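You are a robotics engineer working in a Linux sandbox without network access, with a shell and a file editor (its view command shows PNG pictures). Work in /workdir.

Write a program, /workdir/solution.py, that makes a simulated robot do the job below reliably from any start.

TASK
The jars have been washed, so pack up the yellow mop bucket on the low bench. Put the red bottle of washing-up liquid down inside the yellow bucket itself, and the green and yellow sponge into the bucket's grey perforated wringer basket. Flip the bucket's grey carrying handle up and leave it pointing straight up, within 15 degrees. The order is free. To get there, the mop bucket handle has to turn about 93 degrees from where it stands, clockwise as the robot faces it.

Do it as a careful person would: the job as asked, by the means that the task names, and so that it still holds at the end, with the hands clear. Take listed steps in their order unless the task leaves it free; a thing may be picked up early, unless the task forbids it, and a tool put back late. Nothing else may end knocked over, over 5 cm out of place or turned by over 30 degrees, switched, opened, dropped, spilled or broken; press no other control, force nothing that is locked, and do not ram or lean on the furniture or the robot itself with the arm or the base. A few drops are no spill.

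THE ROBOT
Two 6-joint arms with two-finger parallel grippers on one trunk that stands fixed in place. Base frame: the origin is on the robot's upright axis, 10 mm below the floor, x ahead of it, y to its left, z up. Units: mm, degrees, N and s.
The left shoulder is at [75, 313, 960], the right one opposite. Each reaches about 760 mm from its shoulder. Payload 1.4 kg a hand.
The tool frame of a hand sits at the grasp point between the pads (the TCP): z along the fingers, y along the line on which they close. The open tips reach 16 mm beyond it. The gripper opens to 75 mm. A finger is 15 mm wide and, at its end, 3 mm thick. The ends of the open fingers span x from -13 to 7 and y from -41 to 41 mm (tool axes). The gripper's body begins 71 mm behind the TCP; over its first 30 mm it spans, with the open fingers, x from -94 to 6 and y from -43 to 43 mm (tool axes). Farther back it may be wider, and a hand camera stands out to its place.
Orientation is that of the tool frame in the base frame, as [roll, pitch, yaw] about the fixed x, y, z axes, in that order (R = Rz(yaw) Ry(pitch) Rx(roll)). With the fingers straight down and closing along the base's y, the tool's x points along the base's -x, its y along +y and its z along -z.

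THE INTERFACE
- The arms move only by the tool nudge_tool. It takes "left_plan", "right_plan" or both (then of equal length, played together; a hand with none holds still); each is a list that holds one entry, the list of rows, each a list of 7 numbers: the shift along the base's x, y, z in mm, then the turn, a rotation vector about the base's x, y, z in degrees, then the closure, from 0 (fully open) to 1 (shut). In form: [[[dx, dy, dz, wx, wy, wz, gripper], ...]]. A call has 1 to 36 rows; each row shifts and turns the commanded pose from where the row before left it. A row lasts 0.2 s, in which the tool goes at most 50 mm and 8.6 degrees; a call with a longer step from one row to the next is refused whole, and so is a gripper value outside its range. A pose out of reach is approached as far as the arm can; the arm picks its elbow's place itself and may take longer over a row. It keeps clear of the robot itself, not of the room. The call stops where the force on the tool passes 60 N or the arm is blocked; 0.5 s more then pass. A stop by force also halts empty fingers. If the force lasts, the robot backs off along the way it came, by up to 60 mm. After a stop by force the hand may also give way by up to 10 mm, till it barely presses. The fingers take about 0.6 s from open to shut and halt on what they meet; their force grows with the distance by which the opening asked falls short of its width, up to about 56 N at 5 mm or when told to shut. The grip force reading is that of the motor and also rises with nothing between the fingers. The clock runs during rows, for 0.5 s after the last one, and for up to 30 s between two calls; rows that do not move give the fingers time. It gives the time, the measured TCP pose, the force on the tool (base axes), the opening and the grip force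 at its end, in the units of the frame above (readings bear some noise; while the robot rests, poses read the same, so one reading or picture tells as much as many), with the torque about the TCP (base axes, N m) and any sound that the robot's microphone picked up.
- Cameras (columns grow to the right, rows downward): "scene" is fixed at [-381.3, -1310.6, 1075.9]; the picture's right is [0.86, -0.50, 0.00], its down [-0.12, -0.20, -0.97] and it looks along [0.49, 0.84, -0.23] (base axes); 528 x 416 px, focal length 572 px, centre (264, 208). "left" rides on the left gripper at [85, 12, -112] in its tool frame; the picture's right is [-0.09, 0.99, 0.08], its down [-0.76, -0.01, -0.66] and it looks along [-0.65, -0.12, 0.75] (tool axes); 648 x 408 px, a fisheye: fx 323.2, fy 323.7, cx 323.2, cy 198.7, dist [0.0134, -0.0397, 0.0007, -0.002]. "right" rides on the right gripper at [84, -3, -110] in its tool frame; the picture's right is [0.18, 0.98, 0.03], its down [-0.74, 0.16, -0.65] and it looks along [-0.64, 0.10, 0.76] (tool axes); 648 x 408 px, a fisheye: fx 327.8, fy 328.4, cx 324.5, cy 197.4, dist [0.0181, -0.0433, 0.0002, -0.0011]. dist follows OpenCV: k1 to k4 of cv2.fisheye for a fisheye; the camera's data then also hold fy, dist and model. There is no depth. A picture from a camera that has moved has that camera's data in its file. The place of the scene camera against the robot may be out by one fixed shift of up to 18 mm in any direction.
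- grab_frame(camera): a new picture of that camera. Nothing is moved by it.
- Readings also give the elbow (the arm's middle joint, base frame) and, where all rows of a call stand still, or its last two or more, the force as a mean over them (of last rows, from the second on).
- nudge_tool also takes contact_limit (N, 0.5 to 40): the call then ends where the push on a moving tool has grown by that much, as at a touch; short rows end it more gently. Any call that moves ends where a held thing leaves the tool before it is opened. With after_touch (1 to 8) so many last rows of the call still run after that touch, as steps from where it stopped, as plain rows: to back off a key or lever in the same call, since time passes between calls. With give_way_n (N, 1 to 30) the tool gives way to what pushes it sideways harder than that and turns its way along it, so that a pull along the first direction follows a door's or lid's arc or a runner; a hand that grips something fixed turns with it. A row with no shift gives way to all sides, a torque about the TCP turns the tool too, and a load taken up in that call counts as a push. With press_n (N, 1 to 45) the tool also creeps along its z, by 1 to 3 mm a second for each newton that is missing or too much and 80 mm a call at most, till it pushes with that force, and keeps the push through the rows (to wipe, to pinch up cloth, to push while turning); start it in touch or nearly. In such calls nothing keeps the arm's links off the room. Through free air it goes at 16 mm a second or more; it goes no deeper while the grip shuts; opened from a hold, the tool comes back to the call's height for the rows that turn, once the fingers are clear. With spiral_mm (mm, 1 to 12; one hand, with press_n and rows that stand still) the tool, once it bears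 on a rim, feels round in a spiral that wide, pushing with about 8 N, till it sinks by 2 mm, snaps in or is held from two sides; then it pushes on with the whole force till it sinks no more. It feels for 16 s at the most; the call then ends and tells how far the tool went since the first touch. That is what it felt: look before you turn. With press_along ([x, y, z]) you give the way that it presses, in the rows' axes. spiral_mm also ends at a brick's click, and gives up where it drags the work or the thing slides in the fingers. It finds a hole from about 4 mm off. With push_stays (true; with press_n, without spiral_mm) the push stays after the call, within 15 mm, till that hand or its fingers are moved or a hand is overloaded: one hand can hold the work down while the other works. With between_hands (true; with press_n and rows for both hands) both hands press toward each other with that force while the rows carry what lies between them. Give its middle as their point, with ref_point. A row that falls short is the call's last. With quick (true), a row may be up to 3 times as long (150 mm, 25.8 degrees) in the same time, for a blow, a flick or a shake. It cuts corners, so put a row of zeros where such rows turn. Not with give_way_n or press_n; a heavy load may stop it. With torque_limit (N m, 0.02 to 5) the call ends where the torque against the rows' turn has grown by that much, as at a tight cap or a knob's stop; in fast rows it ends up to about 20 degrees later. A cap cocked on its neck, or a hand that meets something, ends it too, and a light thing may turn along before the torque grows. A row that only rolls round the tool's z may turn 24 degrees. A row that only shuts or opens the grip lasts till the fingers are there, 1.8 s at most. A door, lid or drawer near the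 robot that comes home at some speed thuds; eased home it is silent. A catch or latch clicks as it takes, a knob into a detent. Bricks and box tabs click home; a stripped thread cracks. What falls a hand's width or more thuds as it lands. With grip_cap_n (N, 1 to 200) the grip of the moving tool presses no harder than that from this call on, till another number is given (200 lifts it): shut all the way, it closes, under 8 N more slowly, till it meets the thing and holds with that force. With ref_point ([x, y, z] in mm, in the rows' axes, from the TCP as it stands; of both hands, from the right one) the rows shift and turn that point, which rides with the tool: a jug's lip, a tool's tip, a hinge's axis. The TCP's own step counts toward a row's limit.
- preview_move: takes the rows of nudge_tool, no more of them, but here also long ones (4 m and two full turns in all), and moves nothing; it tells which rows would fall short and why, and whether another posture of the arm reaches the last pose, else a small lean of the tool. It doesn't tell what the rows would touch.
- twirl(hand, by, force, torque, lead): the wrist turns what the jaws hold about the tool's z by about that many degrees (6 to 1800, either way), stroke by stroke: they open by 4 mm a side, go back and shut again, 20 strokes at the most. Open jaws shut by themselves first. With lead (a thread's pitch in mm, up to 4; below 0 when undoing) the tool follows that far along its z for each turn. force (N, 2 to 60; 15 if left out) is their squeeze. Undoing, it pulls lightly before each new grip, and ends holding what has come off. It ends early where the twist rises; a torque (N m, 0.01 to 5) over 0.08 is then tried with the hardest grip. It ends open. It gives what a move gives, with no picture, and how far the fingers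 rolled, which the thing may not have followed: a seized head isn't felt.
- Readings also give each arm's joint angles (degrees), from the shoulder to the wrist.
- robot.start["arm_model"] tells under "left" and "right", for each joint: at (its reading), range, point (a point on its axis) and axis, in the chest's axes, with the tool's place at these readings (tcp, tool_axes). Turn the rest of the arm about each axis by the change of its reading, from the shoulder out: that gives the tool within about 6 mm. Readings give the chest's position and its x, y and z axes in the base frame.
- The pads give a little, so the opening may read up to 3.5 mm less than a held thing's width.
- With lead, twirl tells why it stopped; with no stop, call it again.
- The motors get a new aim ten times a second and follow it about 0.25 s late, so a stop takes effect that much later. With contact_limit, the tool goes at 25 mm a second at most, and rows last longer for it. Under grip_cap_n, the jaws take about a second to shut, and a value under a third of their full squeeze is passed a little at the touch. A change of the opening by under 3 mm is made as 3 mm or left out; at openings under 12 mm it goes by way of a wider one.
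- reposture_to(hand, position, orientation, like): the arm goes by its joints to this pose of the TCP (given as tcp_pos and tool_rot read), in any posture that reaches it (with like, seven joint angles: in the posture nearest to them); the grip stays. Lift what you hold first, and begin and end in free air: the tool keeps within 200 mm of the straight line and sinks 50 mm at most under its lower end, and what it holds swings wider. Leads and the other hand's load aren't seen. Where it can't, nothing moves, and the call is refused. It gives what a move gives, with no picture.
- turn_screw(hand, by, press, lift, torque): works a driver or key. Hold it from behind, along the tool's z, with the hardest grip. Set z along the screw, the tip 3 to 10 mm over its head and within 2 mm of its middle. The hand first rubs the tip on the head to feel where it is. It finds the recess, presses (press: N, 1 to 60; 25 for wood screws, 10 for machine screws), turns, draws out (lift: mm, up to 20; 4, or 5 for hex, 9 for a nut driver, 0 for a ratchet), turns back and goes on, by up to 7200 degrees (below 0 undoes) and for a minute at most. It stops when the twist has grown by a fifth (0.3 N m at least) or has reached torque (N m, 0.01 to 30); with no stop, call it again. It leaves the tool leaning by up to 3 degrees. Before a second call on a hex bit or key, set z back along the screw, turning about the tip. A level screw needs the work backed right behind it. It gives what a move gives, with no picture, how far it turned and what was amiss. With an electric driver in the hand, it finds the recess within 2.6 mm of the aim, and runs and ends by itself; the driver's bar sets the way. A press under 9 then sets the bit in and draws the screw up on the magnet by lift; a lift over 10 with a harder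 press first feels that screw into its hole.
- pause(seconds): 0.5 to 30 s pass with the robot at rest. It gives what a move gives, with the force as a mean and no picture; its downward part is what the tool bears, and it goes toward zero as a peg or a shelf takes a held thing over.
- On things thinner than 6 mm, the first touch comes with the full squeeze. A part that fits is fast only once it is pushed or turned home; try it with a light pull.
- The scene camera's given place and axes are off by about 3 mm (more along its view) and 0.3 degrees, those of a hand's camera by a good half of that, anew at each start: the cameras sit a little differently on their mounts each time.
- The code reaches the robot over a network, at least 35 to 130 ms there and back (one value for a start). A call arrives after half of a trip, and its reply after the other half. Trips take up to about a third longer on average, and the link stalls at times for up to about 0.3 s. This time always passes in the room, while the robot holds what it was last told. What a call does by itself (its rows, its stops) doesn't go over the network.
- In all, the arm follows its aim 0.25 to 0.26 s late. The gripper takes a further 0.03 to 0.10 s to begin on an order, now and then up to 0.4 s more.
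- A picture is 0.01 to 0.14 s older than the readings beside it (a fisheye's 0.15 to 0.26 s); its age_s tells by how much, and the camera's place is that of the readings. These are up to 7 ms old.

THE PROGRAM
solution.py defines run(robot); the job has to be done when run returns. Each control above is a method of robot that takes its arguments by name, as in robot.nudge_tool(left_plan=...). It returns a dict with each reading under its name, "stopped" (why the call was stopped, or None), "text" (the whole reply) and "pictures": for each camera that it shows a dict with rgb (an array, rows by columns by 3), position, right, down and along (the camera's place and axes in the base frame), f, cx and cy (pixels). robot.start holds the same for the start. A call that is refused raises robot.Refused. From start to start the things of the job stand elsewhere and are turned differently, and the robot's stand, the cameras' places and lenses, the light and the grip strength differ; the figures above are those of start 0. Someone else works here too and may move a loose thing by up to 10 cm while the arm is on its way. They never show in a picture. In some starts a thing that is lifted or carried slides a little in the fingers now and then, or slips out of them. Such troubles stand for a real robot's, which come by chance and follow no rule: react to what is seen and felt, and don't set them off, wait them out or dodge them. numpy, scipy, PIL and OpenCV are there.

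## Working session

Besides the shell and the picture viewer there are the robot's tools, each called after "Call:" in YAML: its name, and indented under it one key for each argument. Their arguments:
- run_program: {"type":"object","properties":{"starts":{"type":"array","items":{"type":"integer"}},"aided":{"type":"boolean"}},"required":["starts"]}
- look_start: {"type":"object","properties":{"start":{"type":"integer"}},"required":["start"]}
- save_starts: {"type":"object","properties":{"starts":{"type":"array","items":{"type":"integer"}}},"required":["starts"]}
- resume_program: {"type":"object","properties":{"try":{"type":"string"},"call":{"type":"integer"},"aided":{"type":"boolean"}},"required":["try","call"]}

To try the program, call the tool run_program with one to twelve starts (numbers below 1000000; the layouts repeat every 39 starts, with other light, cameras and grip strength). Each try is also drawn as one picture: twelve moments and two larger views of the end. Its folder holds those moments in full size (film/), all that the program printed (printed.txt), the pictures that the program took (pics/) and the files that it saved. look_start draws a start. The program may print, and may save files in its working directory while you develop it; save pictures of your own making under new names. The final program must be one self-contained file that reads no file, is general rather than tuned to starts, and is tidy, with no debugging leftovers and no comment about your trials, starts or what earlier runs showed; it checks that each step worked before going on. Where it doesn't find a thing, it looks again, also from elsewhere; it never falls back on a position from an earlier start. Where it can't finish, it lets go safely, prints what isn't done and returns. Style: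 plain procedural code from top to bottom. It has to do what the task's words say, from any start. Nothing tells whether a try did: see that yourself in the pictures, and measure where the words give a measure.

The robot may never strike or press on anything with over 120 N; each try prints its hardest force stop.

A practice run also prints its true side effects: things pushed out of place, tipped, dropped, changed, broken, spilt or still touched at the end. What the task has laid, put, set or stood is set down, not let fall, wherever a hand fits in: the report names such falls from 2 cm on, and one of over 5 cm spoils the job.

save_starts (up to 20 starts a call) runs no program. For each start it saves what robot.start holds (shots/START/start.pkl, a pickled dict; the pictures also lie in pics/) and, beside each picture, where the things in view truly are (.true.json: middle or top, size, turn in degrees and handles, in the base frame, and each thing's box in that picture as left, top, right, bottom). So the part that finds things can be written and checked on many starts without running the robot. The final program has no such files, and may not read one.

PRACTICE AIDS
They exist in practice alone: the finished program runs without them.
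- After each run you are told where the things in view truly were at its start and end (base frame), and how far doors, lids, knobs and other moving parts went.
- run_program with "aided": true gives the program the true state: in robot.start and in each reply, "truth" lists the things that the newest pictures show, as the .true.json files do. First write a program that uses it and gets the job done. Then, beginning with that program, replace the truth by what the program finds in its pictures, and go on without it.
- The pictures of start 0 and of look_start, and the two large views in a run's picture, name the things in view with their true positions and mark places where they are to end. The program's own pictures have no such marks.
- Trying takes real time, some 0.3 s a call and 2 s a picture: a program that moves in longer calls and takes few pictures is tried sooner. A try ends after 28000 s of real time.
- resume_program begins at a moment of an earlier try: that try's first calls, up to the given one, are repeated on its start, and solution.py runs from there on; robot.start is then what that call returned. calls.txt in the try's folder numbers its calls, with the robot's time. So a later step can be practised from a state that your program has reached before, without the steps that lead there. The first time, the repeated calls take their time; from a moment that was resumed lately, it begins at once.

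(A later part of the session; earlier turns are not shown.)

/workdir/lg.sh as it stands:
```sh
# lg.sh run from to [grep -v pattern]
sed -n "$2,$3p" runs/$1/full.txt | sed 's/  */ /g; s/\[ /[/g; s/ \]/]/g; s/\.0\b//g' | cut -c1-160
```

```bash
cd /workdir && cat src/i_steps*.py
```

```text
# ---------------------------------------------------------------- the steps of the job

def inspect(robot, w, hand, target, distance):
    """Parks the other arm and looks down on a point with this one."""
    other = next(name for name in SIDE if name != hand)
    if not np.allclose(w[other]['goal'], PARK[other]):
        travel(robot, w, other, PARK[other])
    travel(robot, w, hand, plan_view(w, hand, target, distance))
    set_grip(robot, w, hand, OPEN)
    view = look(robot, w, hand)
    w['touching'] = False
    return view


def calibrate(robot, w, hand):
    """Views of the bucket with the wrist turned either way, which tell the joints' errors apart."""
    views = []
    for roll, distance in ((-80, 480), (80, 400)):
        travel(robot, w, hand, plan_view(w, hand, w['state'][:3] + 200 * UP, distance, roll))
        views.append(look(robot, w, hand))
    return views


def survey(robot, w, views):
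    """Looks over the bench with each hand, for the jar, the loose things and how the handle stands."""
    close_views = []
    for hand, name in (('left', 'bottle'), ('right', 'sponge')):
        views.append(inspect(robot, w, hand, beside_bucket(w, 280 * SIDE[hand]), 680))
        w['jar'] = spot_jar(w, views)
        close_views += calibrate(robot, w, hand)
        w[name] = spot_thing(w, views[-1], name)
    angle, clarity = spot_handle(w, close_views)
    if abs(angle) < 70 and clarity > 5:
        w['handle'] = angle
    return True


def bucket_stays(robot, w, hand):
    before = bucket_pose(w['state'])
    for camera in (hand, 'scene'):
        look(robot, w, camera)
    return np.linalg.norm(carry(bucket_pose(w['state']) - before, vec([-120, 120], 0, 0)), axis=1).max() < 15


def check_bucket(robot, w, hand):
    if not bucket_stays(robot, w, hand):
        raise RuntimeError('the bucket has moved')


def find_bucket(robot, w, views):
    """Finds the bucket in the views, or else in new ones from high up on either side."""
    for azimuth in (-35, 0, -60, 30):
        if search_bucket(w, views):
            return True
        for hand, side in SIDE.items():
            follow(robot, w, hand, [np.array([azimuth * side, 0, 85, 75, 90, 0])], 150)
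        views[:] = [grab(robot, w, camera) for camera in ('scene', *SIDE)]
    return search_bucket(w, views)


def beside_bucket(w, left, ahead=0):
    away = unit(w['state'][:3] * [1, 1, 0])
    return w['state'][:3] + left * np.cross(UP, away) + ahead * away


def find_thing(robot, w, name):
    """Looks for a thing on the bench, where it last was and then all round the bucket. Gives the hand to take it."""
    side = 1 if name == 'bottle' else -1
    for left, ahead in ((None, None), (280, 0), (0, -200), (-280, 0), (200, 220), (-200, 220), (420, -150)):
        if left is not None:
            spot = beside_bucket(w, side * left, ahead)
            seen = spot_thing(w, inspect(robot, w, nearest_hand(spot), spot, 660), name)
            seen = spot_thing(w, look(robot, w, 'scene'), name) if seen is None else seen
        else:
            seen = w[name]
        for _ in range(3):
            if seen is None:
                break
            w[name], spot = seen, seen[:3, 3] + (name == 'bottle') * 60 * seen[:3, 2]
            hand = nearest_hand(spot)
            seen = spot_thing(w, inspect(robot, w, hand, spot, 290), name)
            if seen is not None and np.linalg.norm((seen - w[name])[:3, 3]) < 40:
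                w[name] = seen
                return hand
    raise RuntimeError(f'the {name} is not to be seen on the bench')


def haul(robot, w, hand, T, stroke):
    """Moves the tool from a pose by a stroke against a load, making up for the arm's give."""
    slide(robot, w, hand, shift(stroke) @ T, 35)
    slide(robot, w, hand, shift(stroke + np.clip(-lag(w, hand) @ unit(stroke), 0, 45) * unit(stroke)) @ T, 35)


def push(robot, w, hand, spot, stroke, short=0):
    """Sets the shut fingertips down at a spot, moves them by a stroke and lifts them."""
    cost, way_in, way_out = plan_push(w, hand, spot, stroke, short)
    if cost > 75:
        raise RuntimeError('there is no room for a push')
    set_grip(robot, w, hand, 0)
    travel(robot, w, hand, reachable(w, hand, way_in[-1]))
    check_bucket(robot, w, hand)
    w['touching'] = True
    for stage in (5, 3, 1):
        move_in(robot, w, hand, way_in[stage])
    slide(robot, w, hand, way_in[0], 35)
    haul(robot, w, hand, way_in[0], stroke)
    follow(robot, w, hand, reachable(w, hand, shift(-15 * unit(stroke) * (short == 0)) @ way_out), 50)


def draw_sponge(robot, w, hand):
    """Wipes the sponge toward the arm, with the fingertips as near to its middle as they reach."""
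    spot = sponge_top(w)[0][:3, 3] - 5 * UP
    push(robot, w, hand, spot, 55 * unit((ARM_BASE[hand] - spot) * [1, 1, 0]), 55)


def drag(robot, w, hand, stroke):
    """Pinches the bucket's rim and draws it along, raised a little on that side so that it does not tip."""
    cost, T = plan_drag(w, hand, stroke)
    if cost > 90:
        raise RuntimeError('there is no room to move the bucket')
    travel(robot, w, hand, reachable(w, hand, shift(70 * UP) @ T))
    check_bucket(robot, w, hand)
    w['touching'] = True
    for height in (40, 0):
        move_in(robot, w, hand, shift(height * UP) @ T)
    try:
        set_grip(robot, w, hand, 0)
        slide(robot, w, hand, shift(8 * UP) @ T, 35, 3.5)
        haul(robot, w, hand, shift(8 * UP) @ T, stroke)
        slide(robot, w, hand, shift(stroke) @ T, 35, 0.0)
    finally:
        relax(robot, w, hand, 0.0)
        set_grip(robot, w, hand, OPEN)
    slide(robot, w, hand, shift(70 * UP) @ tool_pose(w, hand))


def slide_bucket(robot, w, stroke):
    """Drags the bucket by its rim or pushes it low on its wall, whichever there is more room for."""
    bucket = bucket_pose(w['state'])
    way, push_stroke = unit(stroke) @ bucket[:3, :3], stroke + 15 * unit(stroke)
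    spot = carry(bucket, [120 * UP - way / np.hypot(way[0] / 168, way[1] / 124) - 18 * way])[0]
    _, hand, by_rim = min([(plan_drag(w, hand, stroke)[0] + 40 * ('bottle' in w['carrier']), hand, True) for hand in SIDE]
                          + [(plan_push(w, hand, spot, push_stroke, 0)[0] + 5, hand, False) for hand in SIDE])
    inspect(robot, w, hand, w['state'][:3] + 200 * UP, 420)
    if np.linalg.norm(w['state'][:3] - bucket[:3, 3]) > 20:
        raise RuntimeError('the bucket has moved')
    if by_rim:
        drag(robot, w, hand, stroke)
    else:
        push(robot, w, hand, spot + w['state'][:3] - bucket[:3, 3], push_stroke)
    w['state'][:3] += stroke
    w['cov'][:4, :4] += np.diag([12.0, 12, 0, 5]) ** 2
    bucket_stays(robot, w, hand)
    inspect(robot, w, hand, w['state'][:3] + 200 * UP, 420)


def draw_bucket_near(robot, w, hand, name, fault):
    """Draws the bucket lengthwise toward the arm, if that makes the room which the arm lacks. Tells if it did."""
    lengthwise, best = bucket_pose(w['state'])[:3, 0], (min(fault - 1.5, 9), 0)
    way = np.sign((ARM_BASE[hand] - w['state'][:3]) @ lengthwise) * lengthwise
    for distance in np.unique(np.minimum([30, 50, 70, 90, 115], MOST_DRAWN - (w['state'][:3] - w['home']) @ way)):
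        if 12 < distance < 30 * best[0]:
            nearer = dict(w, state=w['state'] + np.r_[distance * way, np.zeros(25)])
            best = min(best, (sum(plan_grasp(nearer, hand, name)[1:]) + distance / 30, distance))
    if best[1]:
        slide_bucket(robot, w, best[1] * way)
    return best[1] > 0


def push_bucket_back(robot, w):
    """Pushes the bucket back if it has been drawn or nudged from its place. Tells if it is there."""
    if np.linalg.norm(w['home'] - w['state'][:3]) > 25:
        slide_bucket(robot, w, (w['home'] - w['state'][:3]) * [1, 1, 0])
    return np.linalg.norm(w['home'] - w['state'][:3]) <= 30


def take_hold(robot, w, hand, name, grasp):
    """Slides the open fingers round a thing and grips it."""
    slide(robot, w, hand, grasp, 60)
    if settle(robot, w, hand):
        set_grip(robot, w, hand, 0 if name == 'bottle' else 22 + 29 * abs(w[name][2, 2]))
    if not holds(w, hand):
        set_grip(robot, w, hand, OPEN)
        slide(robot, w, hand, grasp @ BACK)
        raise RuntimeError(f'the fingers did not get round the {name}')


def pick_up(robot, w, hand, name, grasp):
    """Takes a last look from close by, grips the thing, lifts it a little and weighs it."""
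    travel(robot, w, hand, reachable(w, hand, grasp @ BACK))
    for _ in range(2):
        moved = refit_thing(w, look(robot, w, hand), name)
        if moved is None:
            raise RuntimeError(f'the {name} is no longer where it was')
        grasp, w[name] = shift(moved) @ np.array([grasp, w[name]])
        slide(robot, w, hand, grasp @ BACK, 60)
        settle(robot, w, hand)
    take_hold(robot, w, hand, name, grasp)
    w['held'], w['holding'] = inv(tool_pose(w, hand)) @ w[name], (hand, name)
    slide(robot, w, hand, shift(40 * UP) @ grasp, 70, 8.0 * (name == 'bottle'))
    settle(robot, w, hand)
    check_hold(w)


def stand_up(robot, w, hand):
    """Stands the fallen bottle up again by its cap, which swivels between the fingers."""
    cost, way = plan_stand_up(w, hand)
    if cost > 60:
        raise RuntimeError('the bottle lies out of reach')
    travel(robot, w, hand, reachable(w, hand, way[0] @ BACK))
    take_hold(robot, w, hand, 'bottle', way[0])
    try:
        follow(robot, w, hand, reachable(w, hand, way[1:]), 50)
    finally:
        set_grip(robot, w, hand, RELEASE['bottle'])
        set_grip(robot, w, hand, OPEN)
    w['bottle'] = shift(way[-1, :3, 3] - CAP * UP)
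    slide(robot, w, hand, way[-1] @ BACK)


def set_down(robot, w, hand, name, T):
    """Lowers the held thing onto what is under T, lets that take its weight, and opens the fingers."""
    slide(robot, w, hand, shift(-4 * UP) @ T, 35)
    for _ in range(1 + (name == 'bottle')):
        relax(robot, w, hand, 0.0)
    w['holding'], w[name] = None, tool_pose(w, hand) @ w['held']
    set_grip(robot, w, hand, RELEASE[name])


def put_in(robot, w, hand, name):
    """Carries the held thing over the bucket, lowers it in stages with a check after each, and lets go."""
    for _ in range(3):
        way, fault = plan_place(w, hand, name)
        if fault > 8:
            raise RuntimeError(f'the place for the {name} is out of reach')
        travel(robot, w, hand, reachable(w, hand, bucket_pose(w['state']) @ way[-1]))
        if bucket_stays(robot, w, hand):
            break
    settle(robot, w, hand)
    w['touching'] = True
    for stage in (5, 3, 1):
        check_hold(w)
        move_in(robot, w, hand, bucket_pose(w['state']) @ way[stage])
        check_bucket(robot, w, hand)
    set_down(robot, w, hand, name, bucket_pose(w['state']) @ way[0])
    w[name] = None
    look(robot, w, hand)
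    follow(robot, w, hand, reachable(w, hand, bucket_pose(w['state']) @ way[1:6]), 70)


def rise(robot, w, hand):
    """Lifts a hand that is over the bucket straight out of it, with what it holds."""
    T = tool_pose(w, hand)
    x, y, z = (inv(bucket_pose(w['state'])) @ T)[:3, 3]
    clear = {None: 335, 'sponge': 385, 'bottle': 505}[w['holding'] and w['holding'][1]]
    if ellipse_gap(x, y, *RIM[:2]) < 0 and z < clear:
        slide(robot, w, hand, shift((clear - z) * UP) @ T, 70)


def is_packed(robot, w, name):
    """Looks in its place for a thing that was carried, from above and then past the basket from either side."""
    if name not in w['carrier']:
        return False
    for aside, distance in ((0, 420), (-200, 520), (200, 520)):
        spot = carry(bucket_pose(w['state']), vec([BASKET_X if name == 'sponge' else -105], aside, 185))[0]
        hand = nearest_hand(spot) if aside else w['carrier'][name]
        if shows_packed(w, inspect(robot, w, hand, spot, distance), name):
            return True
    del w['carrier'][name]
    return False


def pack(robot, w, name):
    """One go at getting a thing to its place, or at bringing it or the bucket within reach. Tells if it is in."""
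    if is_packed(robot, w, name):
        return True
    hand = find_thing(robot, w, name)
    if name == 'bottle' and tilt_of(w[name][:3, 2]) > 45:
        stand_up(robot, w, hand)
        return False
    grasp, pick_fault, place_fault = plan_grasp(w, hand, name)
    if name == 'sponge' and pick_fault > 1 and span(hand, w[name][:3, 3]) > 460:
        draw_sponge(robot, w, hand)
        return False
    if pick_fault > 10:
        raise RuntimeError(f'the {name} is out of reach')
    if place_fault > 2 and draw_bucket_near(robot, w, hand, name, pick_fault + place_fault):
        return False
    if place_fault > 8:
        raise RuntimeError(f'the place for the {name} is out of reach')
    pick_up(robot, w, hand, name, grasp)
    w['carrier'][name] = hand
    put_in(robot, w, hand, name)
    return is_packed(robot, w, name)


def raise_handle(robot, w):
    """One stroke that swings the handle upright. Tells if it then stands so."""
    (cost, p), hand = min(((plan_handle(w, hand), hand) for hand in SIDE), key=lambda entry: entry[0][0])

    def touching(angles, off):
        T, _, out = handle_stroke(w, hand, p[None], np.array(angles, float))
        return shift(off * out[:, 0]) @ T[:, 0]

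    face = np.sign(w['handle'])
    start = np.clip(w['handle'] + 10 * face, -HANDLE_DOWN, HANDLE_DOWN)
    inspect(robot, w, hand, w['state'][:3] + 250 * UP, 400)
    set_grip(robot, w, hand, 0)
    travel(robot, w, hand, reachable(w, hand, shift(40 * UP) @ touching([start], 35)[0]))
    check_bucket(robot, w, hand)
    w['touching'] = True
    move_in(robot, w, hand, touching([start], 25)[0])
    follow(robot, w, hand, reachable(w, hand, touching(np.linspace(start, 0, 16), -8)), 35)
    follow(robot, w, hand, reachable(w, hand, np.r_[touching([10 * face], -8), touching([15 * face], 45)]), 60)
    w['handle'] = 0.0
    views = [inspect(robot, w, hand, w['state'][:3] + 330 * UP, 420), look(robot, w, 'scene')]
    w['handle'], clarity = spot_handle(w, views)
    return abs(w['handle']) <= 7


def free_hands(robot, w):
    """After a mishap: lifts the hands out of the bucket, and puts what is still held back where it came from."""
    if w['holding'] and not holds(w, w['holding'][0]):
        w['holding'] = None
    look(robot, w, 'scene')
    for hand in SIDE:
        rise(robot, w, hand)
    if w['holding']:
        hand, name = w['holding']
        T = w[name] @ inv(w['held'])
        travel(robot, w, hand, reachable(w, hand, shift(40 * UP) @ T))
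        set_down(robot, w, hand, name, T)
        slide(robot, w, hand, T @ BACK)


def park(robot, w):
    for hand in SIDE:
        travel(robot, w, hand, PARK[hand])
    return True


def attempt(robot, w, step, *arguments):
    """Repeats a step till it tells that it is done, unless the same thing keeps going wrong."""
    mishaps = []
    for _ in range(10):
        try:
            free_hands(robot, w)
            if step(robot, w, *arguments):
                return True
        except (RuntimeError, robot.Refused) as mishap:
            print(f'Mishap: {mishap}')
            mishaps.append(str(mishap))
            if mishaps.count(str(mishap)) == 4:
                break
    return False


def run(robot):
    w = {'read': dict(robot.start), 'mount': {}, 'state': np.r_[500, 0, 385, np.zeros(25)], 'cov': first_covariance(),
         'handle': HANDLE_DOWN, 'jar': None, 'bottle': None, 'sponge': None, 'held': pose(), 'holding': None,
         'carrier': {}, 'touching': False, 'left': {'grip': 0.0}, 'right': {'grip': 0.0}}
    views = [make_view(w, camera, picture) for camera, picture in robot.start['pictures'].items()]
    for hand in SIDE:
        reset_arm(robot, w, hand)
    if not find_bucket(robot, w, views):
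        print('Nothing is done: the mop bucket is not to be seen.')
        return
    w['home'] = w['state'][:3].copy()
    attempt(robot, w, survey, views)
    basket_is_far = bucket_pose(w['state'])[:2, 0] @ unit(w['state'][:2]) > 0.2
    done = {}
    for name in ('sponge', 'bottle') if basket_is_far else ('bottle', 'sponge'):
        done[f'putting the {name} in'] = attempt(robot, w, pack, name)
        attempt(robot, w, push_bucket_back)
    done['raising the handle'] = attempt(robot, w, raise_handle)
    done['pushing the bucket back to its place'] = attempt(robot, w, push_bucket_back)
    done['taking the hands away'] = attempt(robot, w, park)
    undone = [step for step in done if not done[step]]
    print(f'Not done: {", ".join(undone)}.' if undone else 'Done: the bucket is packed and its handle is up.')
```

```bash
cd /workdir && cat src/a_head*.py src/g_move*.py src/h_plan*.py
```

```text
"""Packs the mop bucket: bottle into the bucket, sponge into the wringer basket, handle upright.

Lengths are in mm and angles in degrees; a pose is a 4 x 4 matrix. The dict `w` holds all that is known about
the robot and the room. The bucket's frame lies on the bench under its middle, with x toward the basket.
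"""
from contextlib import suppress

import cv2
import numpy as np
from scipy.ndimage import map_coordinates
from scipy.spatial.transform import Rotation

UP = np.array([0.0, 0.0, 1.0])

# The arms. Joints: azimuth, shoulder, elbow, wrist pitch, wrist yaw, roll.
SIDE = {'left': 1.0, 'right': -1.0}
ARM_BASE = {hand: np.array([60.0, 300.0 * side, 960.0]) for hand, side in SIDE.items()}
SHOULDER, UPPER_ARM, FOREARM, WRIST, TOOL_Z, TOOL_X, ELBOW_BEND = 20.0, 264.0, 252.2, 74.0, 166.5, 44.0, 13.76
JOINT_MIN = np.array([-140.0, -80.0, 25.0, -88.0, 10.0, -118.0])
JOINT_MAX = np.array([140.0, 117.9, 170.0, 88.0, 170.0, 118.0])
STIFFNESS = np.array([80.0, 80.0, 80.0, 10.0, 10.0, 10.0])  # N m / rad
FRICTION = np.array([0.15, 0.85, 0.45, 0.4, 0.3, 0.25])  # how far a joint stays behind its order
FLEX = np.array([0, -0.49, 1, -0.51, 0, 0])  # bends a stretched arm's elbow and leaves its hand in place
PARK = {hand: np.array([35.0 * side, -10, 95, 70, 90, 0]) for hand, side in SIDE.items()}
OPEN = 75.0
MOST_DRAWN = 120.0  # how far the bucket may be drawn near for a while

# The bucket: half-axes and heights of its rings.
RIM, FOOT, WALL_TOP = (184.5, 135.8, 261.5), (153.7, 112.7, 4.0), (178.0, 131.4, 258.0)
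BASKET_X, BASKET_RIM, BASKET_FLOOR = 64.5, (107.5, 107.5, 290.5), (64.0, 64.0, 157.0)
HANDLE, HANDLE_BAR, HINGE_Z, HANDLE_DOWN = (194.5, 143.0, 0.0), (8.7, 4.3), 246.0, 93.0

# The bottle's rings from foot to nozzle, the big jar's radius over its height, and the ways in which the loose
# things can rest: how far they are tipped, and the heights of their middle and of their coloured part.
BOTTLE = [(36, 22, 0), (38.5, 23.5, 20), (35, 23, 90), (38, 24.5, 112), (37.5, 24, 130), (26, 19, 153), (11, 11, 193),
          (15.4, 15.4, 193), (15.4, 15.4, 210), (8, 8, 225)]
JAR = [0, 80, 170, 240, 300, 345, 385, 420, 444], [115, 150, 175, 182, 172, 148, 152, 145, 122]
CAP, RELEASE = 90.0, {'bottle': 44.0, 'sponge': 74.0}  # the cap over the bottle's middle; openings that let go
SHADES = {'bottle': [('bottle', 0.3, 0.2), ('bottle', 0.45, 0.17)], 'sponge': [('sponge', 0.1, 0.07), ('yellow', 0.4, 0.35)]}
RESTS = {'bottle': [((0, 0, 0), 112, 150), ((90, 0, 0), 25, 25)],
         'sponge': [((0, 0, 0), 16, 30), ((90, 0, 0), 30, 30), ((180, 0, 0), 15, 20), ((0, 90, 0), 45, 45)]}


# ---------------------------------------------------------------- poses and kinematics

def unit(v):
    v = np.asarray(v, float)
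    return v / (np.linalg.norm(v, axis=-1, keepdims=True) + 1e-12)


def sin(a):
    return np.sin(np.radians(a))


def cos(a):
    return np.cos(np.radians(a))


def atan2(y, x):
    return np.degrees(np.arctan2(y, x))


def tilt_of(axis):
    return atan2(np.hypot(axis[..., 0], axis[..., 1]), axis[..., 2])


def vec(x, y, z):
    return np.stack(np.broadcast_arrays(x, y, z), -1).astype(float)


def pose(axes=np.eye(3), place=(0, 0, 0)):
    place = np.asarray(place, float)
    T = np.zeros(np.broadcast_shapes(axes.shape[:-2], place.shape[:-1]) + (4, 4))
    T[..., :3, :3], T[..., :3, 3], T[..., 3, 3] = axes, place, 1
    return T


def shift(place):
    return pose(place=place)


BACK = shift([0, 0, -50])  # from a grasp to where the fingers are clear


def turn(rotvec):
    rotvec = np.array(rotvec, float)
    axes = Rotation.from_rotvec(rotvec.reshape(-1, 3), degrees=True).as_matrix()
    return pose(axes.reshape(rotvec.shape + (3,)))


def turn_between(A, B):
    return Rotation.from_matrix(B[..., :3, :3] @ np.swapaxes(A[..., :3, :3], -1, -2)).as_rotvec(degrees=True)


def inv(T):
    axes = np.swapaxes(T[..., :3, :3], -1, -2)
    return pose(axes, -(axes @ T[..., :3, 3:])[..., 0])


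def carry(T, points):
    """Points (n x 3) given in the frame T, in the frame that T is given in."""
    return points @ np.swapaxes(T[..., :3, :3], -1, -2) + T[..., None, :3, 3]


def arm_shape(hand, q):
    """The tool's pose, and the elbow, the wrist's two joints and its motor."""
    out, across = vec(cos(q[..., 0]), sin(q[..., 0]), 0), vec(-sin(q[..., 0]), cos(q[..., 0]), 0)
    shoulder, elbow, pitch, yaw, roll = (q[..., i:i + 1] for i in range(1, 6))
    upper, fore, link, x0 = (sin(a) * out + cos(a) * UP for a in (
        shoulder, shoulder + elbow - ELBOW_BEND, shoulder + elbow + pitch, shoulder + elbow + pitch + 90))
    at_elbow = ARM_BASE[hand] + SHOULDER * out + UPPER_ARM * upper
    at_pitch = at_elbow + FOREARM * fore
    at_yaw = at_pitch + WRIST * link
    z = sin(yaw) * link + cos(yaw) * across
    x = cos(roll) * x0 + sin(roll) * np.cross(z, x0)
    tool = pose(np.stack([x, np.cross(z, x), z], -1), at_yaw + TOOL_Z * z + TOOL_X * x)
    return tool, (at_elbow, at_pitch, at_yaw, at_yaw - 58 * x0)


def arm_joints(hand, T):
    """Joint angles for a tool pose. Beyond reach the elbow's angle goes on falling, below its range."""
    x, z = T[..., :3, 0], T[..., :3, 2]
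    wrist = T[..., :3, 3] - TOOL_Z * z - TOOL_X * x - ARM_BASE[hand]
    azimuth = atan2(wrist[..., 1], wrist[..., 0])
    out, across = vec(cos(azimuth), sin(azimuth), 0), vec(-sin(azimuth), cos(azimuth), 0)
    yaw = np.degrees(np.arccos(np.clip((z * across).sum(-1), -1, 1)))
    link = atan2((z * out).sum(-1), z[..., 2]) % 360
    r, h = (wrist * out).sum(-1) - SHOULDER - WRIST * sin(link), wrist[..., 2] - WRIST * cos(link)
    c = (r * r + h * h - UPPER_ARM ** 2 - FOREARM ** 2) / (2 * UPPER_ARM * FOREARM)
    bend = np.degrees(np.arccos(np.clip(c, -1, 1)))
    shoulder = atan2(r, h) - atan2(FOREARM * sin(bend), UPPER_ARM + FOREARM * cos(bend))
    x0 = vec(cos(link) * cos(azimuth), cos(link) * sin(azimuth), -sin(link))
    roll = atan2((x * np.cross(z, x0)).sum(-1), (x * x0).sum(-1))
    elbow = bend + ELBOW_BEND
    return np.stack([azimuth, shoulder, elbow - 100 * np.maximum(c - 1, 0), link - shoulder - elbow, yaw, roll], -1)


# ---------------------------------------------------------------- moving an arm
# A step that goes wrong raises RuntimeError; attempt() then frees the hand, looks again and has another go.

def grab(robot, w, camera):
    return make_view(w, camera, robot.grab_frame(camera=camera)['pictures'][camera])


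def look(robot, w, camera):
    """A new picture. It also updates the filter, and finds the bucket again if that has been moved. Unless a hand
    may have done that, the bucket now belongs where it is."""
    view, before = grab(robot, w, camera), w['state'][:3].copy()
    view['tracked'] = track_bucket(w, view)
    if view['tracked'] is False:
        others = [grab(robot, w, name) for name in (SIDE if camera == 'scene' else ['scene'])]
        if not any(track_bucket(w, other) for other in others):
            search_bucket(w, [view, *others])
    if not w['touching']:
        w['home'] = w['home'] + w['state'][:3] - before
    return view


def within_limits(q):
    return np.clip(q + FLEX * np.clip(JOINT_MIN[2] - q[..., 2:3], 0, JOINT_MIN[2] - ELBOW_BEND), JOINT_MIN, JOINT_MAX)


def sag(w, hand, q):
    """The degrees by which the joints give for each newton that the held thing weighs."""
    heights = (arm_shape(hand, q[..., None, :] + 0.1 * np.eye(7, 6))[0] @ w['held'])[..., 2, 3] / 1000
    return np.degrees((heights[..., 6:] - heights[..., :6]) / np.radians(0.1) / STIFFNESS)


def reset_arm(robot, w, hand):
    """Orders an arm to where it is, with its elbow bent the right way, so that its commanded pose is known.
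    `goal` is what the joints are meant to read; `lead` and `trim` are added to it against friction."""
    q = np.clip(joints_now(w, hand), JOINT_MIN + 3, JOINT_MAX - 0.5)
    aim, like = arm_shape(hand, q)[0], list(w['read'][hand + '_joint angles'])
    like[1], like[3], like[4] = q[1:4].tolist()
    angles = Rotation.from_matrix(aim[:3, :3]).as_euler('xyz', degrees=True)
    w[hand].update(aim=read_pose(w, hand), goal=q, lead=np.zeros(6), trim=np.zeros(6), weight=0)
    with suppress(robot.Refused):
        w['read'].update(robot.reposture_to(hand=hand, position=aim[:3, 3].tolist(), orientation=angles.tolist(), like=like))
        w[hand]['aim'] = aim


def send(robot, w, hand, aims):
    """Plays commanded poses as rows."""
    arm, read = w[hand], w['read']
    aims = np.array([arm['aim'], *aims])
    rows = np.c_[np.diff(aims[:, :3, 3], axis=0), turn_between(aims[:-1], aims[1:]), [arm['grip']] * (len(aims) - 1)]
    for i in range(0, len(rows), 36):
        read.update(robot.nudge_tool(**{hand + '_plan': [rows[i:i + 36].tolist()]}))
        arm['aim'] = aims[min(i + 36, len(rows))]
        if read['stopped'] or 'out of reach' in read['text']:
            why = read['stopped'] or 'a pose is out of reach'
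            reset_arm(robot, w, hand)
            raise RuntimeError(why)


def follow(robot, w, hand, goals, speed, weight=None):
    """Takes the joints through these readings, easing in and out, with orders that allow for friction and load."""
    arm = w[hand]
    if w['read'][hand + '_joint angles'][3] < ELBOW_BEND + 2:
        reset_arm(robot, w, hand)
    orders = [arm_joints(hand, arm['aim'])]
    fine = np.vstack([np.linspace(a, b, 13)[1:] for a, b in zip([arm['goal'], *goals], goals)])
    for q, load in zip(fine, np.linspace(arm['weight'], arm['weight'] if weight is None else weight, len(fine))):
        step = q - arm['goal']
        arm.update(lead=np.clip(arm['lead'] + 2 * step, -FRICTION, FRICTION), goal=q, weight=load,
                   trim=arm['trim'] * np.exp(-abs(step).max() / 4))
        orders.append(q + arm['lead'] + arm['trim'] - (load * sag(w, hand, q) if load else 0))
    orders = within_limits(np.array(orders))
    poses = arm_shape(hand, orders)[0]
    steps = np.max([np.linalg.norm(np.diff(poses[:, :3, 3], axis=0), axis=1), 5 * abs(np.diff(orders, axis=0)).max(1),
                    5 * np.linalg.norm(turn_between(poses[:-1], poses[1:]), axis=1)], axis=0)
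    way = np.r_[0, np.cumsum(steps + 1e-6)]
    eased = way[-1] * (1 - cos(np.linspace(0, 180, int(8 * way[-1] / speed) + 3)[1:])) / 2
    send(robot, w, hand, arm_shape(hand, np.column_stack([np.interp(eased, way, joint) for joint in orders.T]))[0])


def reachable(w, hand, T):
    """The joint readings for a pose, or as near to it as the arm reaches."""
    return within_limits(joints_for(w, hand, T)[0])


def slide(robot, w, hand, T, speed=90, weight=None):
    """Moves the tool straight to a pose."""
    start, s = true_pose(w['state'], hand, w[hand]['goal']), np.linspace(0, 1, 9)[1:, None]
    line = pose((turn(s * turn_between(start, T)) @ start)[:, :3, :3], start[:3, 3] + s * (T - start)[:3, 3])
    follow(robot, w, hand, reachable(w, hand, line), speed, weight)


def lag(w, hand):
    """How far the tool is from where it was sent."""
    return (read_pose(w, hand) - arm_shape(hand, w[hand]['goal'])[0])[:3, 3]


def settle(robot, w, hand):
    """Trims the orders till the tool is where it was sent, and tells if it got there. A heavy thing in the hand
    is first weighed, by how the joints give."""
    arm = w[hand]
    for go in range(3 + bool(arm['weight'])):
        miss, weight = joints_now(w, hand) - arm['goal'], arm['weight']
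        if not 2.5 < np.linalg.norm(lag(w, hand)) < 45:
            break
        if weight and go == 0:
            give = sag(w, hand, arm['goal']) / FRICTION
            weight = np.clip(weight + miss / FRICTION @ give / (give @ give), 1, 15)
        else:
            stretched = arm['goal'][2] < JOINT_MIN[2] + 8
            arm['trim'] = np.clip(arm['trim'] - miss + stretched * miss[2] * FLEX, -2.5, 2.5)
        follow(robot, w, hand, [arm['goal']], 60, weight)
    return np.linalg.norm(lag(w, hand)) < 12


def relax(robot, w, hand, weight=None):
    """Orders the arm to where it is, so that it no longer presses on anything."""
    w[hand]['trim'] = np.zeros(6)
    follow(robot, w, hand, [joints_now(w, hand)], 60, weight)


def move_in(robot, w, hand, T):
    """Slides to a pose with little room round it, and makes sure that the hand gets there."""
    slide(robot, w, hand, T)
    if not settle(robot, w, hand):
        relax(robot, w, hand)
        raise RuntimeError('the hand is caught on something')


def set_grip(robot, w, hand, width):
    """Orders an opening. A soft thing that gives way can be reported as lost, so the readings have to tell."""
    if w[hand]['grip'] != 1 - width / OPEN:
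        w[hand]['grip'] = 1 - width / OPEN
        with suppress(RuntimeError):
            send(robot, w, hand, [w[hand]['aim']])


def holds(w, hand):
    return w['read'][hand + '_width'] > 8 and w['read'][hand + '_grasp_force'] > 0.8


def check_hold(w):
    hand, name = w['holding']
    if not holds(w, hand):
        raise RuntimeError(f'the {name} has slipped out')


def travel(robot, w, hand, goal):
    """Takes the joints to a goal through free air, by a detour if something is in the way. The bottle is kept
    upright, or it would swivel between the fingers."""
    start, width = w[hand]['goal'], w['read'][hand + '_width']
    carried = w['holding'][1] if w['holding'] and w['holding'][0] == hand else None

    def least_gap(T):
        least = room(w, hand, T, width, skip=carried)[1].min(-1)
        if carried:
            points, radii = thing_balls(carried)
            least = np.minimum(least, (gaps(w, carry(T @ w['held'], points), skip=carried) - radii).min(-1))
        return least

    def path(via):
        corners = start, via[:, :6], via[:, 6:], goal
        q = np.concatenate([np.linspace(a, b, 9)[1:] for a, b in zip(corners, corners[1:])])
        if carried == 'bottle':
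            T = true_pose(w['state'], hand, q[:-1])
            axis = (T @ w['held'])[..., :3, 2]
            righted = turn(unit(np.cross(axis, UP)) * tilt_of(axis)[..., None]) @ T
            q[:-1] = reachable(w, hand, pose(righted[..., :3, :3], T[..., :3, 3]))
        return q

    def judge(via):
        q = path(via)
        T = true_pose(w['state'], hand, q)
        from_ends = np.linalg.norm((T[:, :, None] - ends)[..., :3, 3], axis=-1)
        least, wanted = least_gap(T), (end_gaps[:, None, None] - 3 + 0.25 * from_ends).min(-1)
        near, tight = (lack(least, np.minimum(wanted, margin)) for margin in (45, 18))
        near[0] += (carried == 'bottle') * lack(5, tilt_of((T @ w['held'])[..., :3, 2]))
        strides = np.diff(q, axis=0, prepend=np.broadcast_to(start, q[:1].shape)) * [1, 1, 0.8, 0.5, 0.4, 0.25]
        return (near + 5 * tight).sum((0, 1)) + np.sqrt((strides ** 2).sum((0, 2))), near.max(), tight.max()

    ends = true_pose(w['state'], hand, np.array([start, goal]))
    end_gaps, via = least_gap(ends), np.linspace(start, goal, 4)[1:3]
    if judge(via.reshape(1, 12))[1] > 0:
        bounds = np.clip(via + np.outer([-1, 1], [25, 55, 45, 45, 25, 30])[:, None], JOINT_MIN + 5, JOINT_MAX - 5)
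        via = optimise(lambda p: judge(p)[0], *bounds.reshape(2, 12), 60, 48)[0]
        if judge(via.reshape(1, 12))[2] > 10:
            raise RuntimeError('the arm has no free way')
    follow(robot, w, hand, path(via.reshape(1, 12))[:, 0], 200)


# ---------------------------------------------------------------- choosing poses
# Each planner lets `optimise` judge many candidates p at once, by the reach and the room that they leave.

def bearing(hand, point):
    return atan2(point[..., 1] - ARM_BASE[hand][1], point[..., 0] - ARM_BASE[hand][0])


def span(hand, point):
    return np.hypot(*(point - ARM_BASE[hand])[:2])


def nearest_hand(point):
    return min(SIDE, key=lambda hand: span(hand, point))


def attitude(heading, lean, slope, roll):
    """A tool that points down, and is then rolled, leant sideways and sloped toward a heading."""
    return (turn(vec(0, 0, heading)) @ turn(vec(0, -slope, 0)) @ turn(vec(lean, 0, 0)) @ turn(vec(0, 0, -roll))
            @ np.diag([-1.0, 1, -1, 1]))


def rising(T, slant, heights):
    """Poses on a way up from T."""
    return shift(np.reshape(heights, (-1, 1, 1)) * vec(slant[:, 0], slant[:, 1], 1)) @ T


def plan_view(w, hand, target, distance, roll=0):
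    """Joint readings at which the hand's camera looks down on a point, as steeply as the arm allows."""
    def cost(q):
        T = true_pose(w['state'], hand, q)
        ray = target - (T @ w['mount'][hand])[:, :3, 3]
        astray = np.linalg.norm(unit(ray) - T[:, :3, :3] @ [-sin(22), 0, cos(22)], axis=1)
        misses = np.array([30 * astray, (np.linalg.norm(ray, axis=1) - distance) / 20, (q[:, 4] - 90) / 8, (q[:, 5] - roll) / 10])
        return (misses ** 2).sum(0) + 100 * unit(ray)[:, 2] + 3 * lack(room(w, hand, T, OPEN)[1].min((0, 2)), 50)

    azimuth = np.clip(bearing(hand, target) * SIDE[hand], -35, 90) * SIDE[hand]
    return optimise(cost, [azimuth - 25, -10, 26, -60, 50, -100], [azimuth + 25, 110, 150, 82, 130, 100], 60, 48)[0]


def plan_push(w, hand, spot, stroke, short):
    """The cost of a push with the shut fingertips, and the ways up from its beginning and from its end. It begins
    at a spot, or at most `short` along the stroke. A push that may not fall short takes the bucket along."""
    along, heights = unit(stroke), np.array([0, 20, 45, 70, 95, 125])[:, None, None]
    after = dict(w, state=w['state'] + np.r_[stroke * (short == 0), np.zeros(25)])

    def judge(p):
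        T = shift(spot + short * p[:, 3:4] * along) @ attitude(bearing(hand, spot), *p.T[:3]) @ shift([0, 0, -12])
        run_up = ((heights > 0) * p[:, 4:5] + heights * p[:, 5:]) * along
        ways = shift(heights * UP - run_up) @ T, shift(stroke + heights * UP - (short == 0) * run_up) @ T
        (spare, arm), (end_spare, end) = room(w, hand, ways[0], 0), room(after, hand, ways[1], 0, skip='bottle')
        arm = np.minimum(arm, end)
        least = np.minimum(arm[:2, 0, :, 16:].min((0, 2)), arm[:2, 1:].min((0, 1, 3)))
        fault = (lack(least, 10) + lack(np.r_[spare, end_spare].min(0), 1) + lack(arm[3].min((0, 2)), 25) / 3
                 + lack(arm[2, ..., 30:].min((0, 2)), 15) / 6)
        comfort = lack(least, 25) + 0.4 * lack(end[:2, 0, :, 30:].min((0, 2)), 50) + 0.5 * short * p[:, 3]
        return 6 * fault + comfort + ((p / [30, 30, 60, 1, 30, 0.3]) ** 2).sum(1), *ways

    p, cost = optimise(lambda p: judge(p)[0], [-50, -30, -115, 0, 0, -0.1], [50, 70, 115, 1, 40, 0.5], 60, 54)
    return cost, *(way[:, 0] for way in judge(p[None])[1:])


def plan_drag(w, hand, stroke):
    """The cost and the pose of a pinch on the bucket's rim, as near as may be to the point that leads the stroke."""
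    bucket = bucket_pose(w['state'])
    x, y, _ = stroke @ bucket[:3, :3]

    def judge(p):
        angle = atan2(y / RIM[1], x / RIM[0]) + p[:, 0]
        heading = atan2(sin(angle) / RIM[1], cos(angle) / RIM[0]) + np.copysign(90, p[:, 1])
        T = bucket @ shift(ring(np.add(RIM, [-4, -4, 9]), angle)) @ attitude(heading, p[:, 2], p[:, 3], 0)
        spare, arm = room(w, hand, shift([[0 * UP], [70 * UP], [stroke]]) @ T, OPEN)
        least = np.minimum(arm[:, :2].min((0, 1, 3)), arm[3].min((0, 2)) - 12)
        return 5 * lack(least, 12) + 5 * lack(spare.min(0), 4) + ((p / [10, 9, 4, 20]) ** 2).sum(1), T

    p, cost = optimise(lambda p: judge(p)[0], [-85, -1, -12, -45], [85, 1, 12, 45], 40, 60)
    return cost, judge(p[None])[1][0]


def bottle_places(w, hand, held, p):
    """Ways out from the bottle standing in the bucket, their cost, and by how much they lack room."""
    middle = carry(bucket_pose(w['state']), vec(p[:, 0], p[:, 1], 119 + p[:, 3]))
    ahead = inv(held)[..., :3, 2] - inv(held)[..., :3, 0]
    heading = bearing(hand, middle) + p[:, 2] - atan2(ahead[..., 1], ahead[..., 0])
    way = rising(shift(middle) @ turn(vec(0, 0, heading)) @ inv(held), p[:, 4:], [0, 20, 45, 80, 130, 210, 295])
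    spare, arm = room(w, hand, way, RELEASE['bottle'], skip='bottle')
    points, radii = thing_balls('bottle')
    bottle = gaps(w, carry(way @ held, points))[:2] - radii
    least = np.minimum(arm[:2].min((0, 1, 3)), bottle.min((0, 1, 3)) - 3)
    fault = lack(least, 9) + lack(spare.min(0), 4) + lack(arm[3].min((0, 2)), 20)
    return way, lack(least, 25) + 5 * fault + 1.5 * p[:, 3] + 5 * (p[:, 4:] ** 2).sum(1), fault + 0.25 * p[:, 3]


def sponge_places(w, hand, held, p):
    """Ways out from the sponge with its low end on the basket's floor, their cost, and by how much they lack room.
    The fingers have to be about level with each other, or the sponge rides out again on the lower one."""
    floor = carry(bucket_pose(w['state']), vec([BASKET_X], 0, BASKET_FLOOR[2] + 3))
    T = attitude(bearing(hand, floor), p[:, 3], p[:, 4], p[:, 5])
    points, radii = thing_balls('sponge')
    turned = carry(T @ held, points)
    offset = p[:, :3] - np.c_[turned.mean(1)[:, :2], (turned[..., 2] - radii).min(1)]
    x, y, z = np.moveaxis(turned + offset[:, None], -1, 0)
    way = rising(shift(floor + offset) @ T, p[:, 6:], [0, 15, 35, 60, 85, 115, 165])
    spare, arm = room(w, hand, way, RELEASE['sponge'])
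    inside = (BASKET_FLOOR[0] + 0.33 * z - np.hypot(x, y) - radii).min(1)
    entry = (gaps(w, carry(way[2:] @ held, points))[:2] - radii).min((0, 1, 3))
    least = np.minimum(arm[:2].min((0, 1, 3)), np.minimum(inside + 6, entry + 3))
    tilt = np.degrees(np.arcsin(abs(T[:, 2, 1])))
    fault = lack(least, 9) + lack(spare.min(0), 2) + lack(arm[3].min((0, 2)), 20) + 0.3 * lack(20, tilt)
    drift = (vec(p[:, 6], p[:, 7], 1) * T[:, :3, 1]).sum(1)
    cost = 0.3 * lack(least, 16) + 0.6 * p[:, 2] + 0.5 * z.mean(1) + 2 * (p[:, 6:] ** 2).sum(1) + (tilt / 12) ** 2
    return way, cost + 10 * fault + (drift / 0.12) ** 2, fault + 0.4 * lack(8, p[:, 2]) + 0.3 * lack(45, z.mean(1))


def bottle_grasps(w, hand, p):
    """Pinches of the standing bottle's cap, deep enough for it to slide a little, and their cost."""
    cap = carry(w['bottle'], vec([0], 0, CAP - 6))
    T = shift(cap) @ attitude(bearing(hand, cap) + p[:, 0], 0, p[:, 1], 0) @ shift([3, 0, 2])
    return T, (p[:, 0] / 60) ** 2


def sponge_top(w):
    """A level frame on top of the sponge with x along it, and half its length that way."""
    sponge, half = w['sponge'], np.array([45, 30, 15])
    along = int(abs(sponge[2, 0]) > 0.7)
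    heading = atan2(sponge[1, along], sponge[0, along])
    return shift(sponge[:3, 3] + abs(sponge[2, :3]) @ half * UP) @ turn(heading * UP), half[along]


def sponge_grasps(w, hand, p):
    """Pinches across the sponge, from either end, and their cost: deep, square and central ones hold best."""
    (end, along, depth, lean, skew, slope), (top, half) = p.T, sponge_top(w)
    T = (top @ turn(vec(0, 0, 180 * (end > 0))) @ shift(vec(along * (half - 17), 0, -depth)) @ turn(vec(lean, 0, 0))
         @ attitude(skew, 0, slope, 0))
    return T, 1.5 * lack(depth, 13) + (lean / 4) ** 2 + (skew / 3) ** 2 + 3 * along ** 2 + (slope / 30) ** 2


GRASPS = {'bottle': (bottle_grasps, [-110, -25], [110, 50]),
          'sponge': (sponge_grasps, [-1, -1, 7, -12, -10, -45], [1, 1, 17, 12, 10, 55])}
PLACES = {'bottle': (bottle_places, [-140, -75, -130, 0, -0.3, -0.3], [-75, 75, 130, 25, 0.3, 0.3]),
          'sponge': (sponge_places, [-45, -45, 0, -50, -20, -118, -0.6, -0.6], [45, 45, 45, 50, 75, 118, 0.6, 0.6])}


def plan_grasp(w, hand, name):
    """The grasp that best suits both picking a thing up and putting it in, and by how much each lacks room."""
    (grasps, low, high), (places, place_low, place_high) = GRASPS[name], PLACES[name]

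    def judge(p):
        T, cost = grasps(w, hand, p[:, :len(low)])
        spare, arm = room(w, hand, np.array([T, T @ BACK, shift(70 * UP) @ T]), OPEN, skip=name)
        fault = (lack(spare.min(0), 2) + lack(arm[2].min((0, 2)), 3) + lack(arm[2, ..., 30:].min((0, 2)), 12)
                 + lack(arm[:2].min((0, 1, 3)), 10) + lack(arm[3].min((0, 2)), 20))
        comfort = 0.1 * lack(arm[[0, 1, 3]].min((0, 1, 3)), 50) + 0.1 * lack(spare.min(0), 15)
        _, place_cost, place_fault = places(w, hand, inv(T) @ w[name], p[:, len(low):])
        return cost + 12 * fault + comfort + place_cost, T, fault, place_fault

    found = []
    for quarter in np.ndindex(2, 2):
        bounds = np.array([low + place_low, high + place_high])
        bounds[quarter, [0, 1]] = bounds[:, :2].mean(0)
        found.append(optimise(lambda p: judge(p)[0], *bounds, 7 * bounds.shape[1], 60))
    return [part[0] for part in judge(min(found, key=lambda entry: entry[1])[0][None])[1:]]


def plan_place(w, hand, name):
    """The way out, in the bucket's frame, from where the held thing is best put down, and its lack of room."""
    places, low, high = PLACES[name]
    p, _ = optimise(lambda p: places(w, hand, w['held'], p)[1], low, high, 80, 150)
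    way, _, fault = places(w, hand, w['held'], p[None])
    return inv(bucket_pose(w['state'])) @ way[:, 0], fault[0]


def plan_stand_up(w, hand):
    """The cost and the poses of an arc on which the lying bottle's cap is taken to over its foot."""
    axis, progress = w['bottle'][:3, 2], np.linspace(0, 1, 7)[:, None]
    foot = shift(w['bottle'][:3, 3] - 112 * axis - 25 * UP) @ turn(atan2(axis[1], axis[0]) * UP)
    caps = foot @ turn(vec(0, 90 - 90 * progress, 0)) @ shift([-23, 0, 110 + CAP])

    def judge(p):
        way = caps @ attitude(p[:, 0] + progress * p[:, 1], 0, p[:, 2] + progress * p[:, 3], 0)
        spare, arm = room(w, hand, np.r_[way, way[[0, -1]] @ BACK], OPEN, skip='bottle')
        fault = lack(spare.min(0), 2) + lack(arm[2].min((0, 2)), 2) + lack(arm[[0, 1, 3]].min((0, 1, 3)), 12)
        return 10 * fault + ((p[:, 1:] / [30, 60, 40]) ** 2).sum(1), way

    p, cost = optimise(lambda p: judge(p)[0], [-60, -60, -95, -95], [240, 60, 95, 95])
    return cost, judge(p[None])[1][:, 0]


def handle_stroke(w, hand, p, angles):
    """Poses in which the edge of the shut fingers bears on the handle at these angles; also how steeply that edge
    meets it, and the way outward from the bow. p holds the spot on the bow, the tool's attitude and its change."""
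    frames, face = bucket_pose(w['state']) @ handle_frame(angles), np.sign(w['handle'])
    spot = carry(frames, ring(np.add(HANDLE, [HANDLE_BAR[0], HANDLE_BAR[0], -face * HANDLE_BAR[1]]), p[:, 0] - 90))
    out = unit(vec(sin(p[:, 0]) / HANDLE[0], -cos(p[:, 0]) / HANDLE[1], 0)) @ np.swapaxes(frames[:, :3, :3], 1, 2)
    lift = face * frames[:, None, :3, 2]
    progress = np.clip(1 - abs(angles) / 75, 0, 1)[:, None, None]
    T = attitude(bearing(hand, spot), *np.moveaxis(p[:, 1:4] + progress * p[:, 4:], -1, 0))
    middles = carry(T, np.array([[7.0, 7, 0], [7, -7, 0], [-17, 5, 0], [-17, -5, 0]]))
    edges = middles - carry(T, np.array([[6.0, 3, 15], [6, -3, 15], [-8, 3, 16], [-8, -3, 16]]))
    normal = np.cross(np.cross(out, lift), edges.mean(2))
    first = (middles * normal[:, :, None]).sum(-1).argmax(-1)[..., None, None]
    middle, edge = (np.take_along_axis(points, first, 2)[:, :, 0] for points in (middles, edges))
    return shift(spot - middle) @ T, atan2((edge * lift).sum(-1), (edge * out).sum(-1)), out


def plan_handle(w, hand):
    """The cost and the p of the best stroke that wedges under the handle and swings it upright."""
    angles = w['handle'] * np.array([1, 1, 0.8, 0.55, 0.3, 0])

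    def cost(p):
        T, ramp, out = handle_stroke(w, hand, p, angles)
        T[0] = shift(30 * out[0]) @ T[0]
        spare, arm = room(w, hand, T, 0, angles[:, None])
        return (abs(ramp[0] - 10 - 0.62 * abs(angles[0])) + lack(30, abs(ramp[-1] - 10)) + 5 * lack(spare.min(0), 5)
                + 2 * lack(np.minimum(arm[0], arm[1] + 3)[..., 16:].min((0, 2)), 12) + 2 * lack(arm[2:].min((0, 1, 3)), 30)
                + ((p / [20, 300, 300, 80, 20, 20, 20]) ** 2).sum(1))

    return optimise(cost, [-62, -70, -30, -115, -50, -50, -50], [62, 70, 80, 115, 50, 50, 50])[::-1]
```

```bash
cd /workdir && ls runs | tail -12; sh lg.sh 029_start32 1 30; echo; sh lg.sh 028_start14 1 24
```

```text
025_start37
026_start14
026_start19
026_start32
026_start35
026_start6
027_start14
027_start32
027_start35
028_start14
029_start32
030_start35
search 2 True [82.1 43.7 11.6 -7.1] B [2.1 -1.3 8.6] [580, 45] 93
[4 c6 t247] jar [448. -562. 391.1] [466, -570, 805]
[6 c11 t262] spot bottle left [-6.6 1.2 5.8] dyaw 1 tilt 90/90 0.97 B [2. 0.3 2.8] [580, 45] 93
[7 c14 t278] jar [440. -570. 390.4] [466, -570, 805]
[9 c19 t294] spot sponge right [-17.3 0.3 6.8] dyaw -1 tilt 0/16 0.2 B [0.1 1.4 3.8] [580, 45] 93
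handle [82. 19.] B [0.1 1.4 3.8] [580, 45] 93
[12 c24 t311] spot bottle left [-10.3 5. 6.9] dyaw 1 tilt 90/90 0.97 B [0.1 1. 3.9] [580, 45] 93
[12 c24 t311] standup left 2 [169. 0. -41. 51.] 296
[12 c26 t324] mv take_hold l lag [0.2 -1.3 -0.9] w 74.5 0 B [0.1 1. 3.9] [580, 45] 93
[13 c28 t325] grip take_hold l lag [-0.5 -0.7 -1.7] w 30 52.8 B [0.1 1. 3.9] [580, 45] 93
[13 c32 t352] fl stand_up l lag [-22.7 -5.1 -9.6] w 30 52.5 B [0.1 1. 3.9] [580, 45] 93
[14 c34 t353] grip stand_up l lag [-8.4 -1.9 -10.3] w 44.1 0.1 B [0.1 1. 3.9] [580, 45] 93
[15 c36 t354] grip stand_up l lag [-4.9 -2. -6.3] w 74.9 0.1 B [0.1 1. 3.9] [580, 45] 93
[15 c37 t357] mv stand_up l lag [-0.6 -1.6 -3.] w 74.9 0 B [0.1 1. 3.9] [580, 45] 93
[17 c40 t360] spot bottle left [-4.8 2.9 7.2] dyaw 0 tilt 90/90 0.97 B [-0.5 1.5 4.2] [580, 45] 93
[18 c42 t362] spot bottle left [-50.1 -11.6 94.8] dyaw 89 tilt 0/90 0.6 B [-0.9 1.6 4.8] [580, 45] 93
[19 c44 t366] spot bottle left [-11.7 -0. 6.8] dyaw 1 tilt 90/90 0.96 B [-0.7 1.8 3.8] [580, 45] 93
[20 c46 t372] spot bottle left [-56.1 -15.4 93.8] dyaw -72 tilt 0/90 0.6 B [-1.1 2. 3.8] [580, 45] 93
[21 c48 t378] spot bottle left [-8. 2.8 6.8] dyaw 0 tilt 90/90 0.98 B [-1.1 2.3 3.8] [580, 45] 93
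[22 c50 t381] spot bottle left [-42.7 -8.7 93.7] dyaw 90 tilt 0/90 0.92 B [-1. 2.2 3.7] [580, 45] 93
[23 c52 t385] spot bottle left [-6. 3.3 7.] dyaw 0 tilt 90/90 0.98 B [-1. 2.2 4.] [580, 45] 93
[24 c54 t390] spot bottle left [-51.1 -41.4 93.9] dyaw 68 tilt 0/90 0.9 B [-2.4 2.8 3.9] [580, 45] 93
[25 c56 t394] spot bottle left [-6. 3.3 6.8] dyaw 1 tilt 90/90 0.98 B [-2.5 3.3 3.8] [580, 45] 93
[26 c58 t397] spot bottle left [-39.1 -7.5 93.6] dyaw 89 tilt 0/90 0.93 B [-2.4 3.4 3.6] [580, 45] 93
[27 c60 t401] spot bottle left [-4.6 4. 6.4] dyaw -0 tilt 90/90 0.98 B [-2.3 3.4 3.4] [580, 45] 93
[28 c63 t417] spot bottle right None 0.98 B [-3.4 4.6 3.3] [580, 45] 93
[29 c64 t417] spot bottle scene [-2.4 10.1 6.4] dyaw 2 tilt 90/90 0.97 B [-1.8 3.8 3.4] [580, 45] 93
[30 c67 t433] spot bottle left [-50.6 -8.4 93.2] dyaw 89 tilt 0/90 0.59 B [-1.7 3.8 3.2] [580, 45] 93
[31 c69 t437] spot bottle left [-5.3 3.9 6.] dyaw 0 tilt 90/90 0.98 B [-1.8 3.9 3.] [580, 45] 93
[32 c71 t440] spot bottle left [-40.8 -6.9 93.2] dyaw 89 tilt 0/90 0.92 B [-1.9 3.8 3.2] [580, 45] 93

search 2 True [52.6 37.7 16.7 189.4] B [3.6 2.7 12.7] [549, 35] 93
[4 c6 t341] jar [552. -498. 395.7] [570, -505, 806]
[6 c11 t356] spot bottle left [-16.9 -8.3 9.7] dyaw -2 tilt 90/90 0.96 B [-0.4 -1.5 6.7] [549, 35] 93
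[7 c14 t371] jar [552. -498. 392.8] [570, -505, 806]
[9 c19 t385] spot sponge right [5.5 -12.9 8.1] dyaw 0 tilt 0/16 0.5 B [1.8 -0.8 5.1] [549, 35] 93
handle [-82. 5.] B [1.8 -0.8 5.1] [549, 35] 93
[11 c24 t404] spot bottle left [-2.4 1.8 7.9] dyaw -1 tilt 90/90 0.94 B [2.1 -0.6 4.9] [549, 35] 93
[11 c24 t404] standup left 4 [192. 2. -37. 76.] 424
[11 c26 t415] mv take_hold l lag [-0.9 0.4 -0.7] w 74.6 0 B [2.1 -0.6 4.9] [549, 35] 93
[12 c28 t416] grip take_hold l lag [-1.8 -0.1 -1.8] w 29.8 53 B [2.1 -0.6 4.9] [549, 35] 93
[12 c31 t436] fl stand_up l lag [-18.9 -1.5 -19.4] w 29.8 53 B [2.1 -0.6 4.9] [549, 35] 93
! 31 heard: thud
[13 c33 t437] grip stand_up l lag [-12.6 -1.4 -16.4] w 43.9 0 B [2.1 -0.6 4.9] [549, 35] 93
[14 c35 t438] grip stand_up l lag [-5.2 0.1 -6.6] w 74.8 0 B [2.1 -0.6 4.9] [549, 35] 93
[14 c36 t442] mv stand_up l lag [-2.2 -1.1 -2.5] w 74.8 0.1 B [2.1 -0.6 4.9] [549, 35] 93
[16 c39 t445] spot bottle left None 0.94 B [1.3 -1.4 4.8] [549, 35] 93
[17 c41 t451] spot bottle left None 0.94 B [1.3 -1.8 5.] [549, 35] 93
[18 c42 t451] spot bottle scene None -0.35 B [1.6 -1.7 5.] [549, 35] 93
[19 c44 t455] spot bottle left None -0.35 B [0.5 -2.2 5.] [549, 35] 93
[20 c45 t455] spot bottle scene [-77.1 -226.8 356.] dyaw 88 tilt 90/90 1 B [0.9 -1.9 5.] [549, 35] 93
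[21 c47 t462] spot bottle left None 1 B [1.9 -0.5 4.8] [549, 35] 93
[22 c51 t478] spot bottle right None 1 B [4.8 -5.3 4.6] [549, 35] 93
[23 c52 t478] spot bottle scene None -0.34 B [2.2 -2.9 4.4] [549, 35] 93
[24 c55 t491] spot bottle left None -0.34 B [2.1 -4.3 3.4] [549, 35] 93
```

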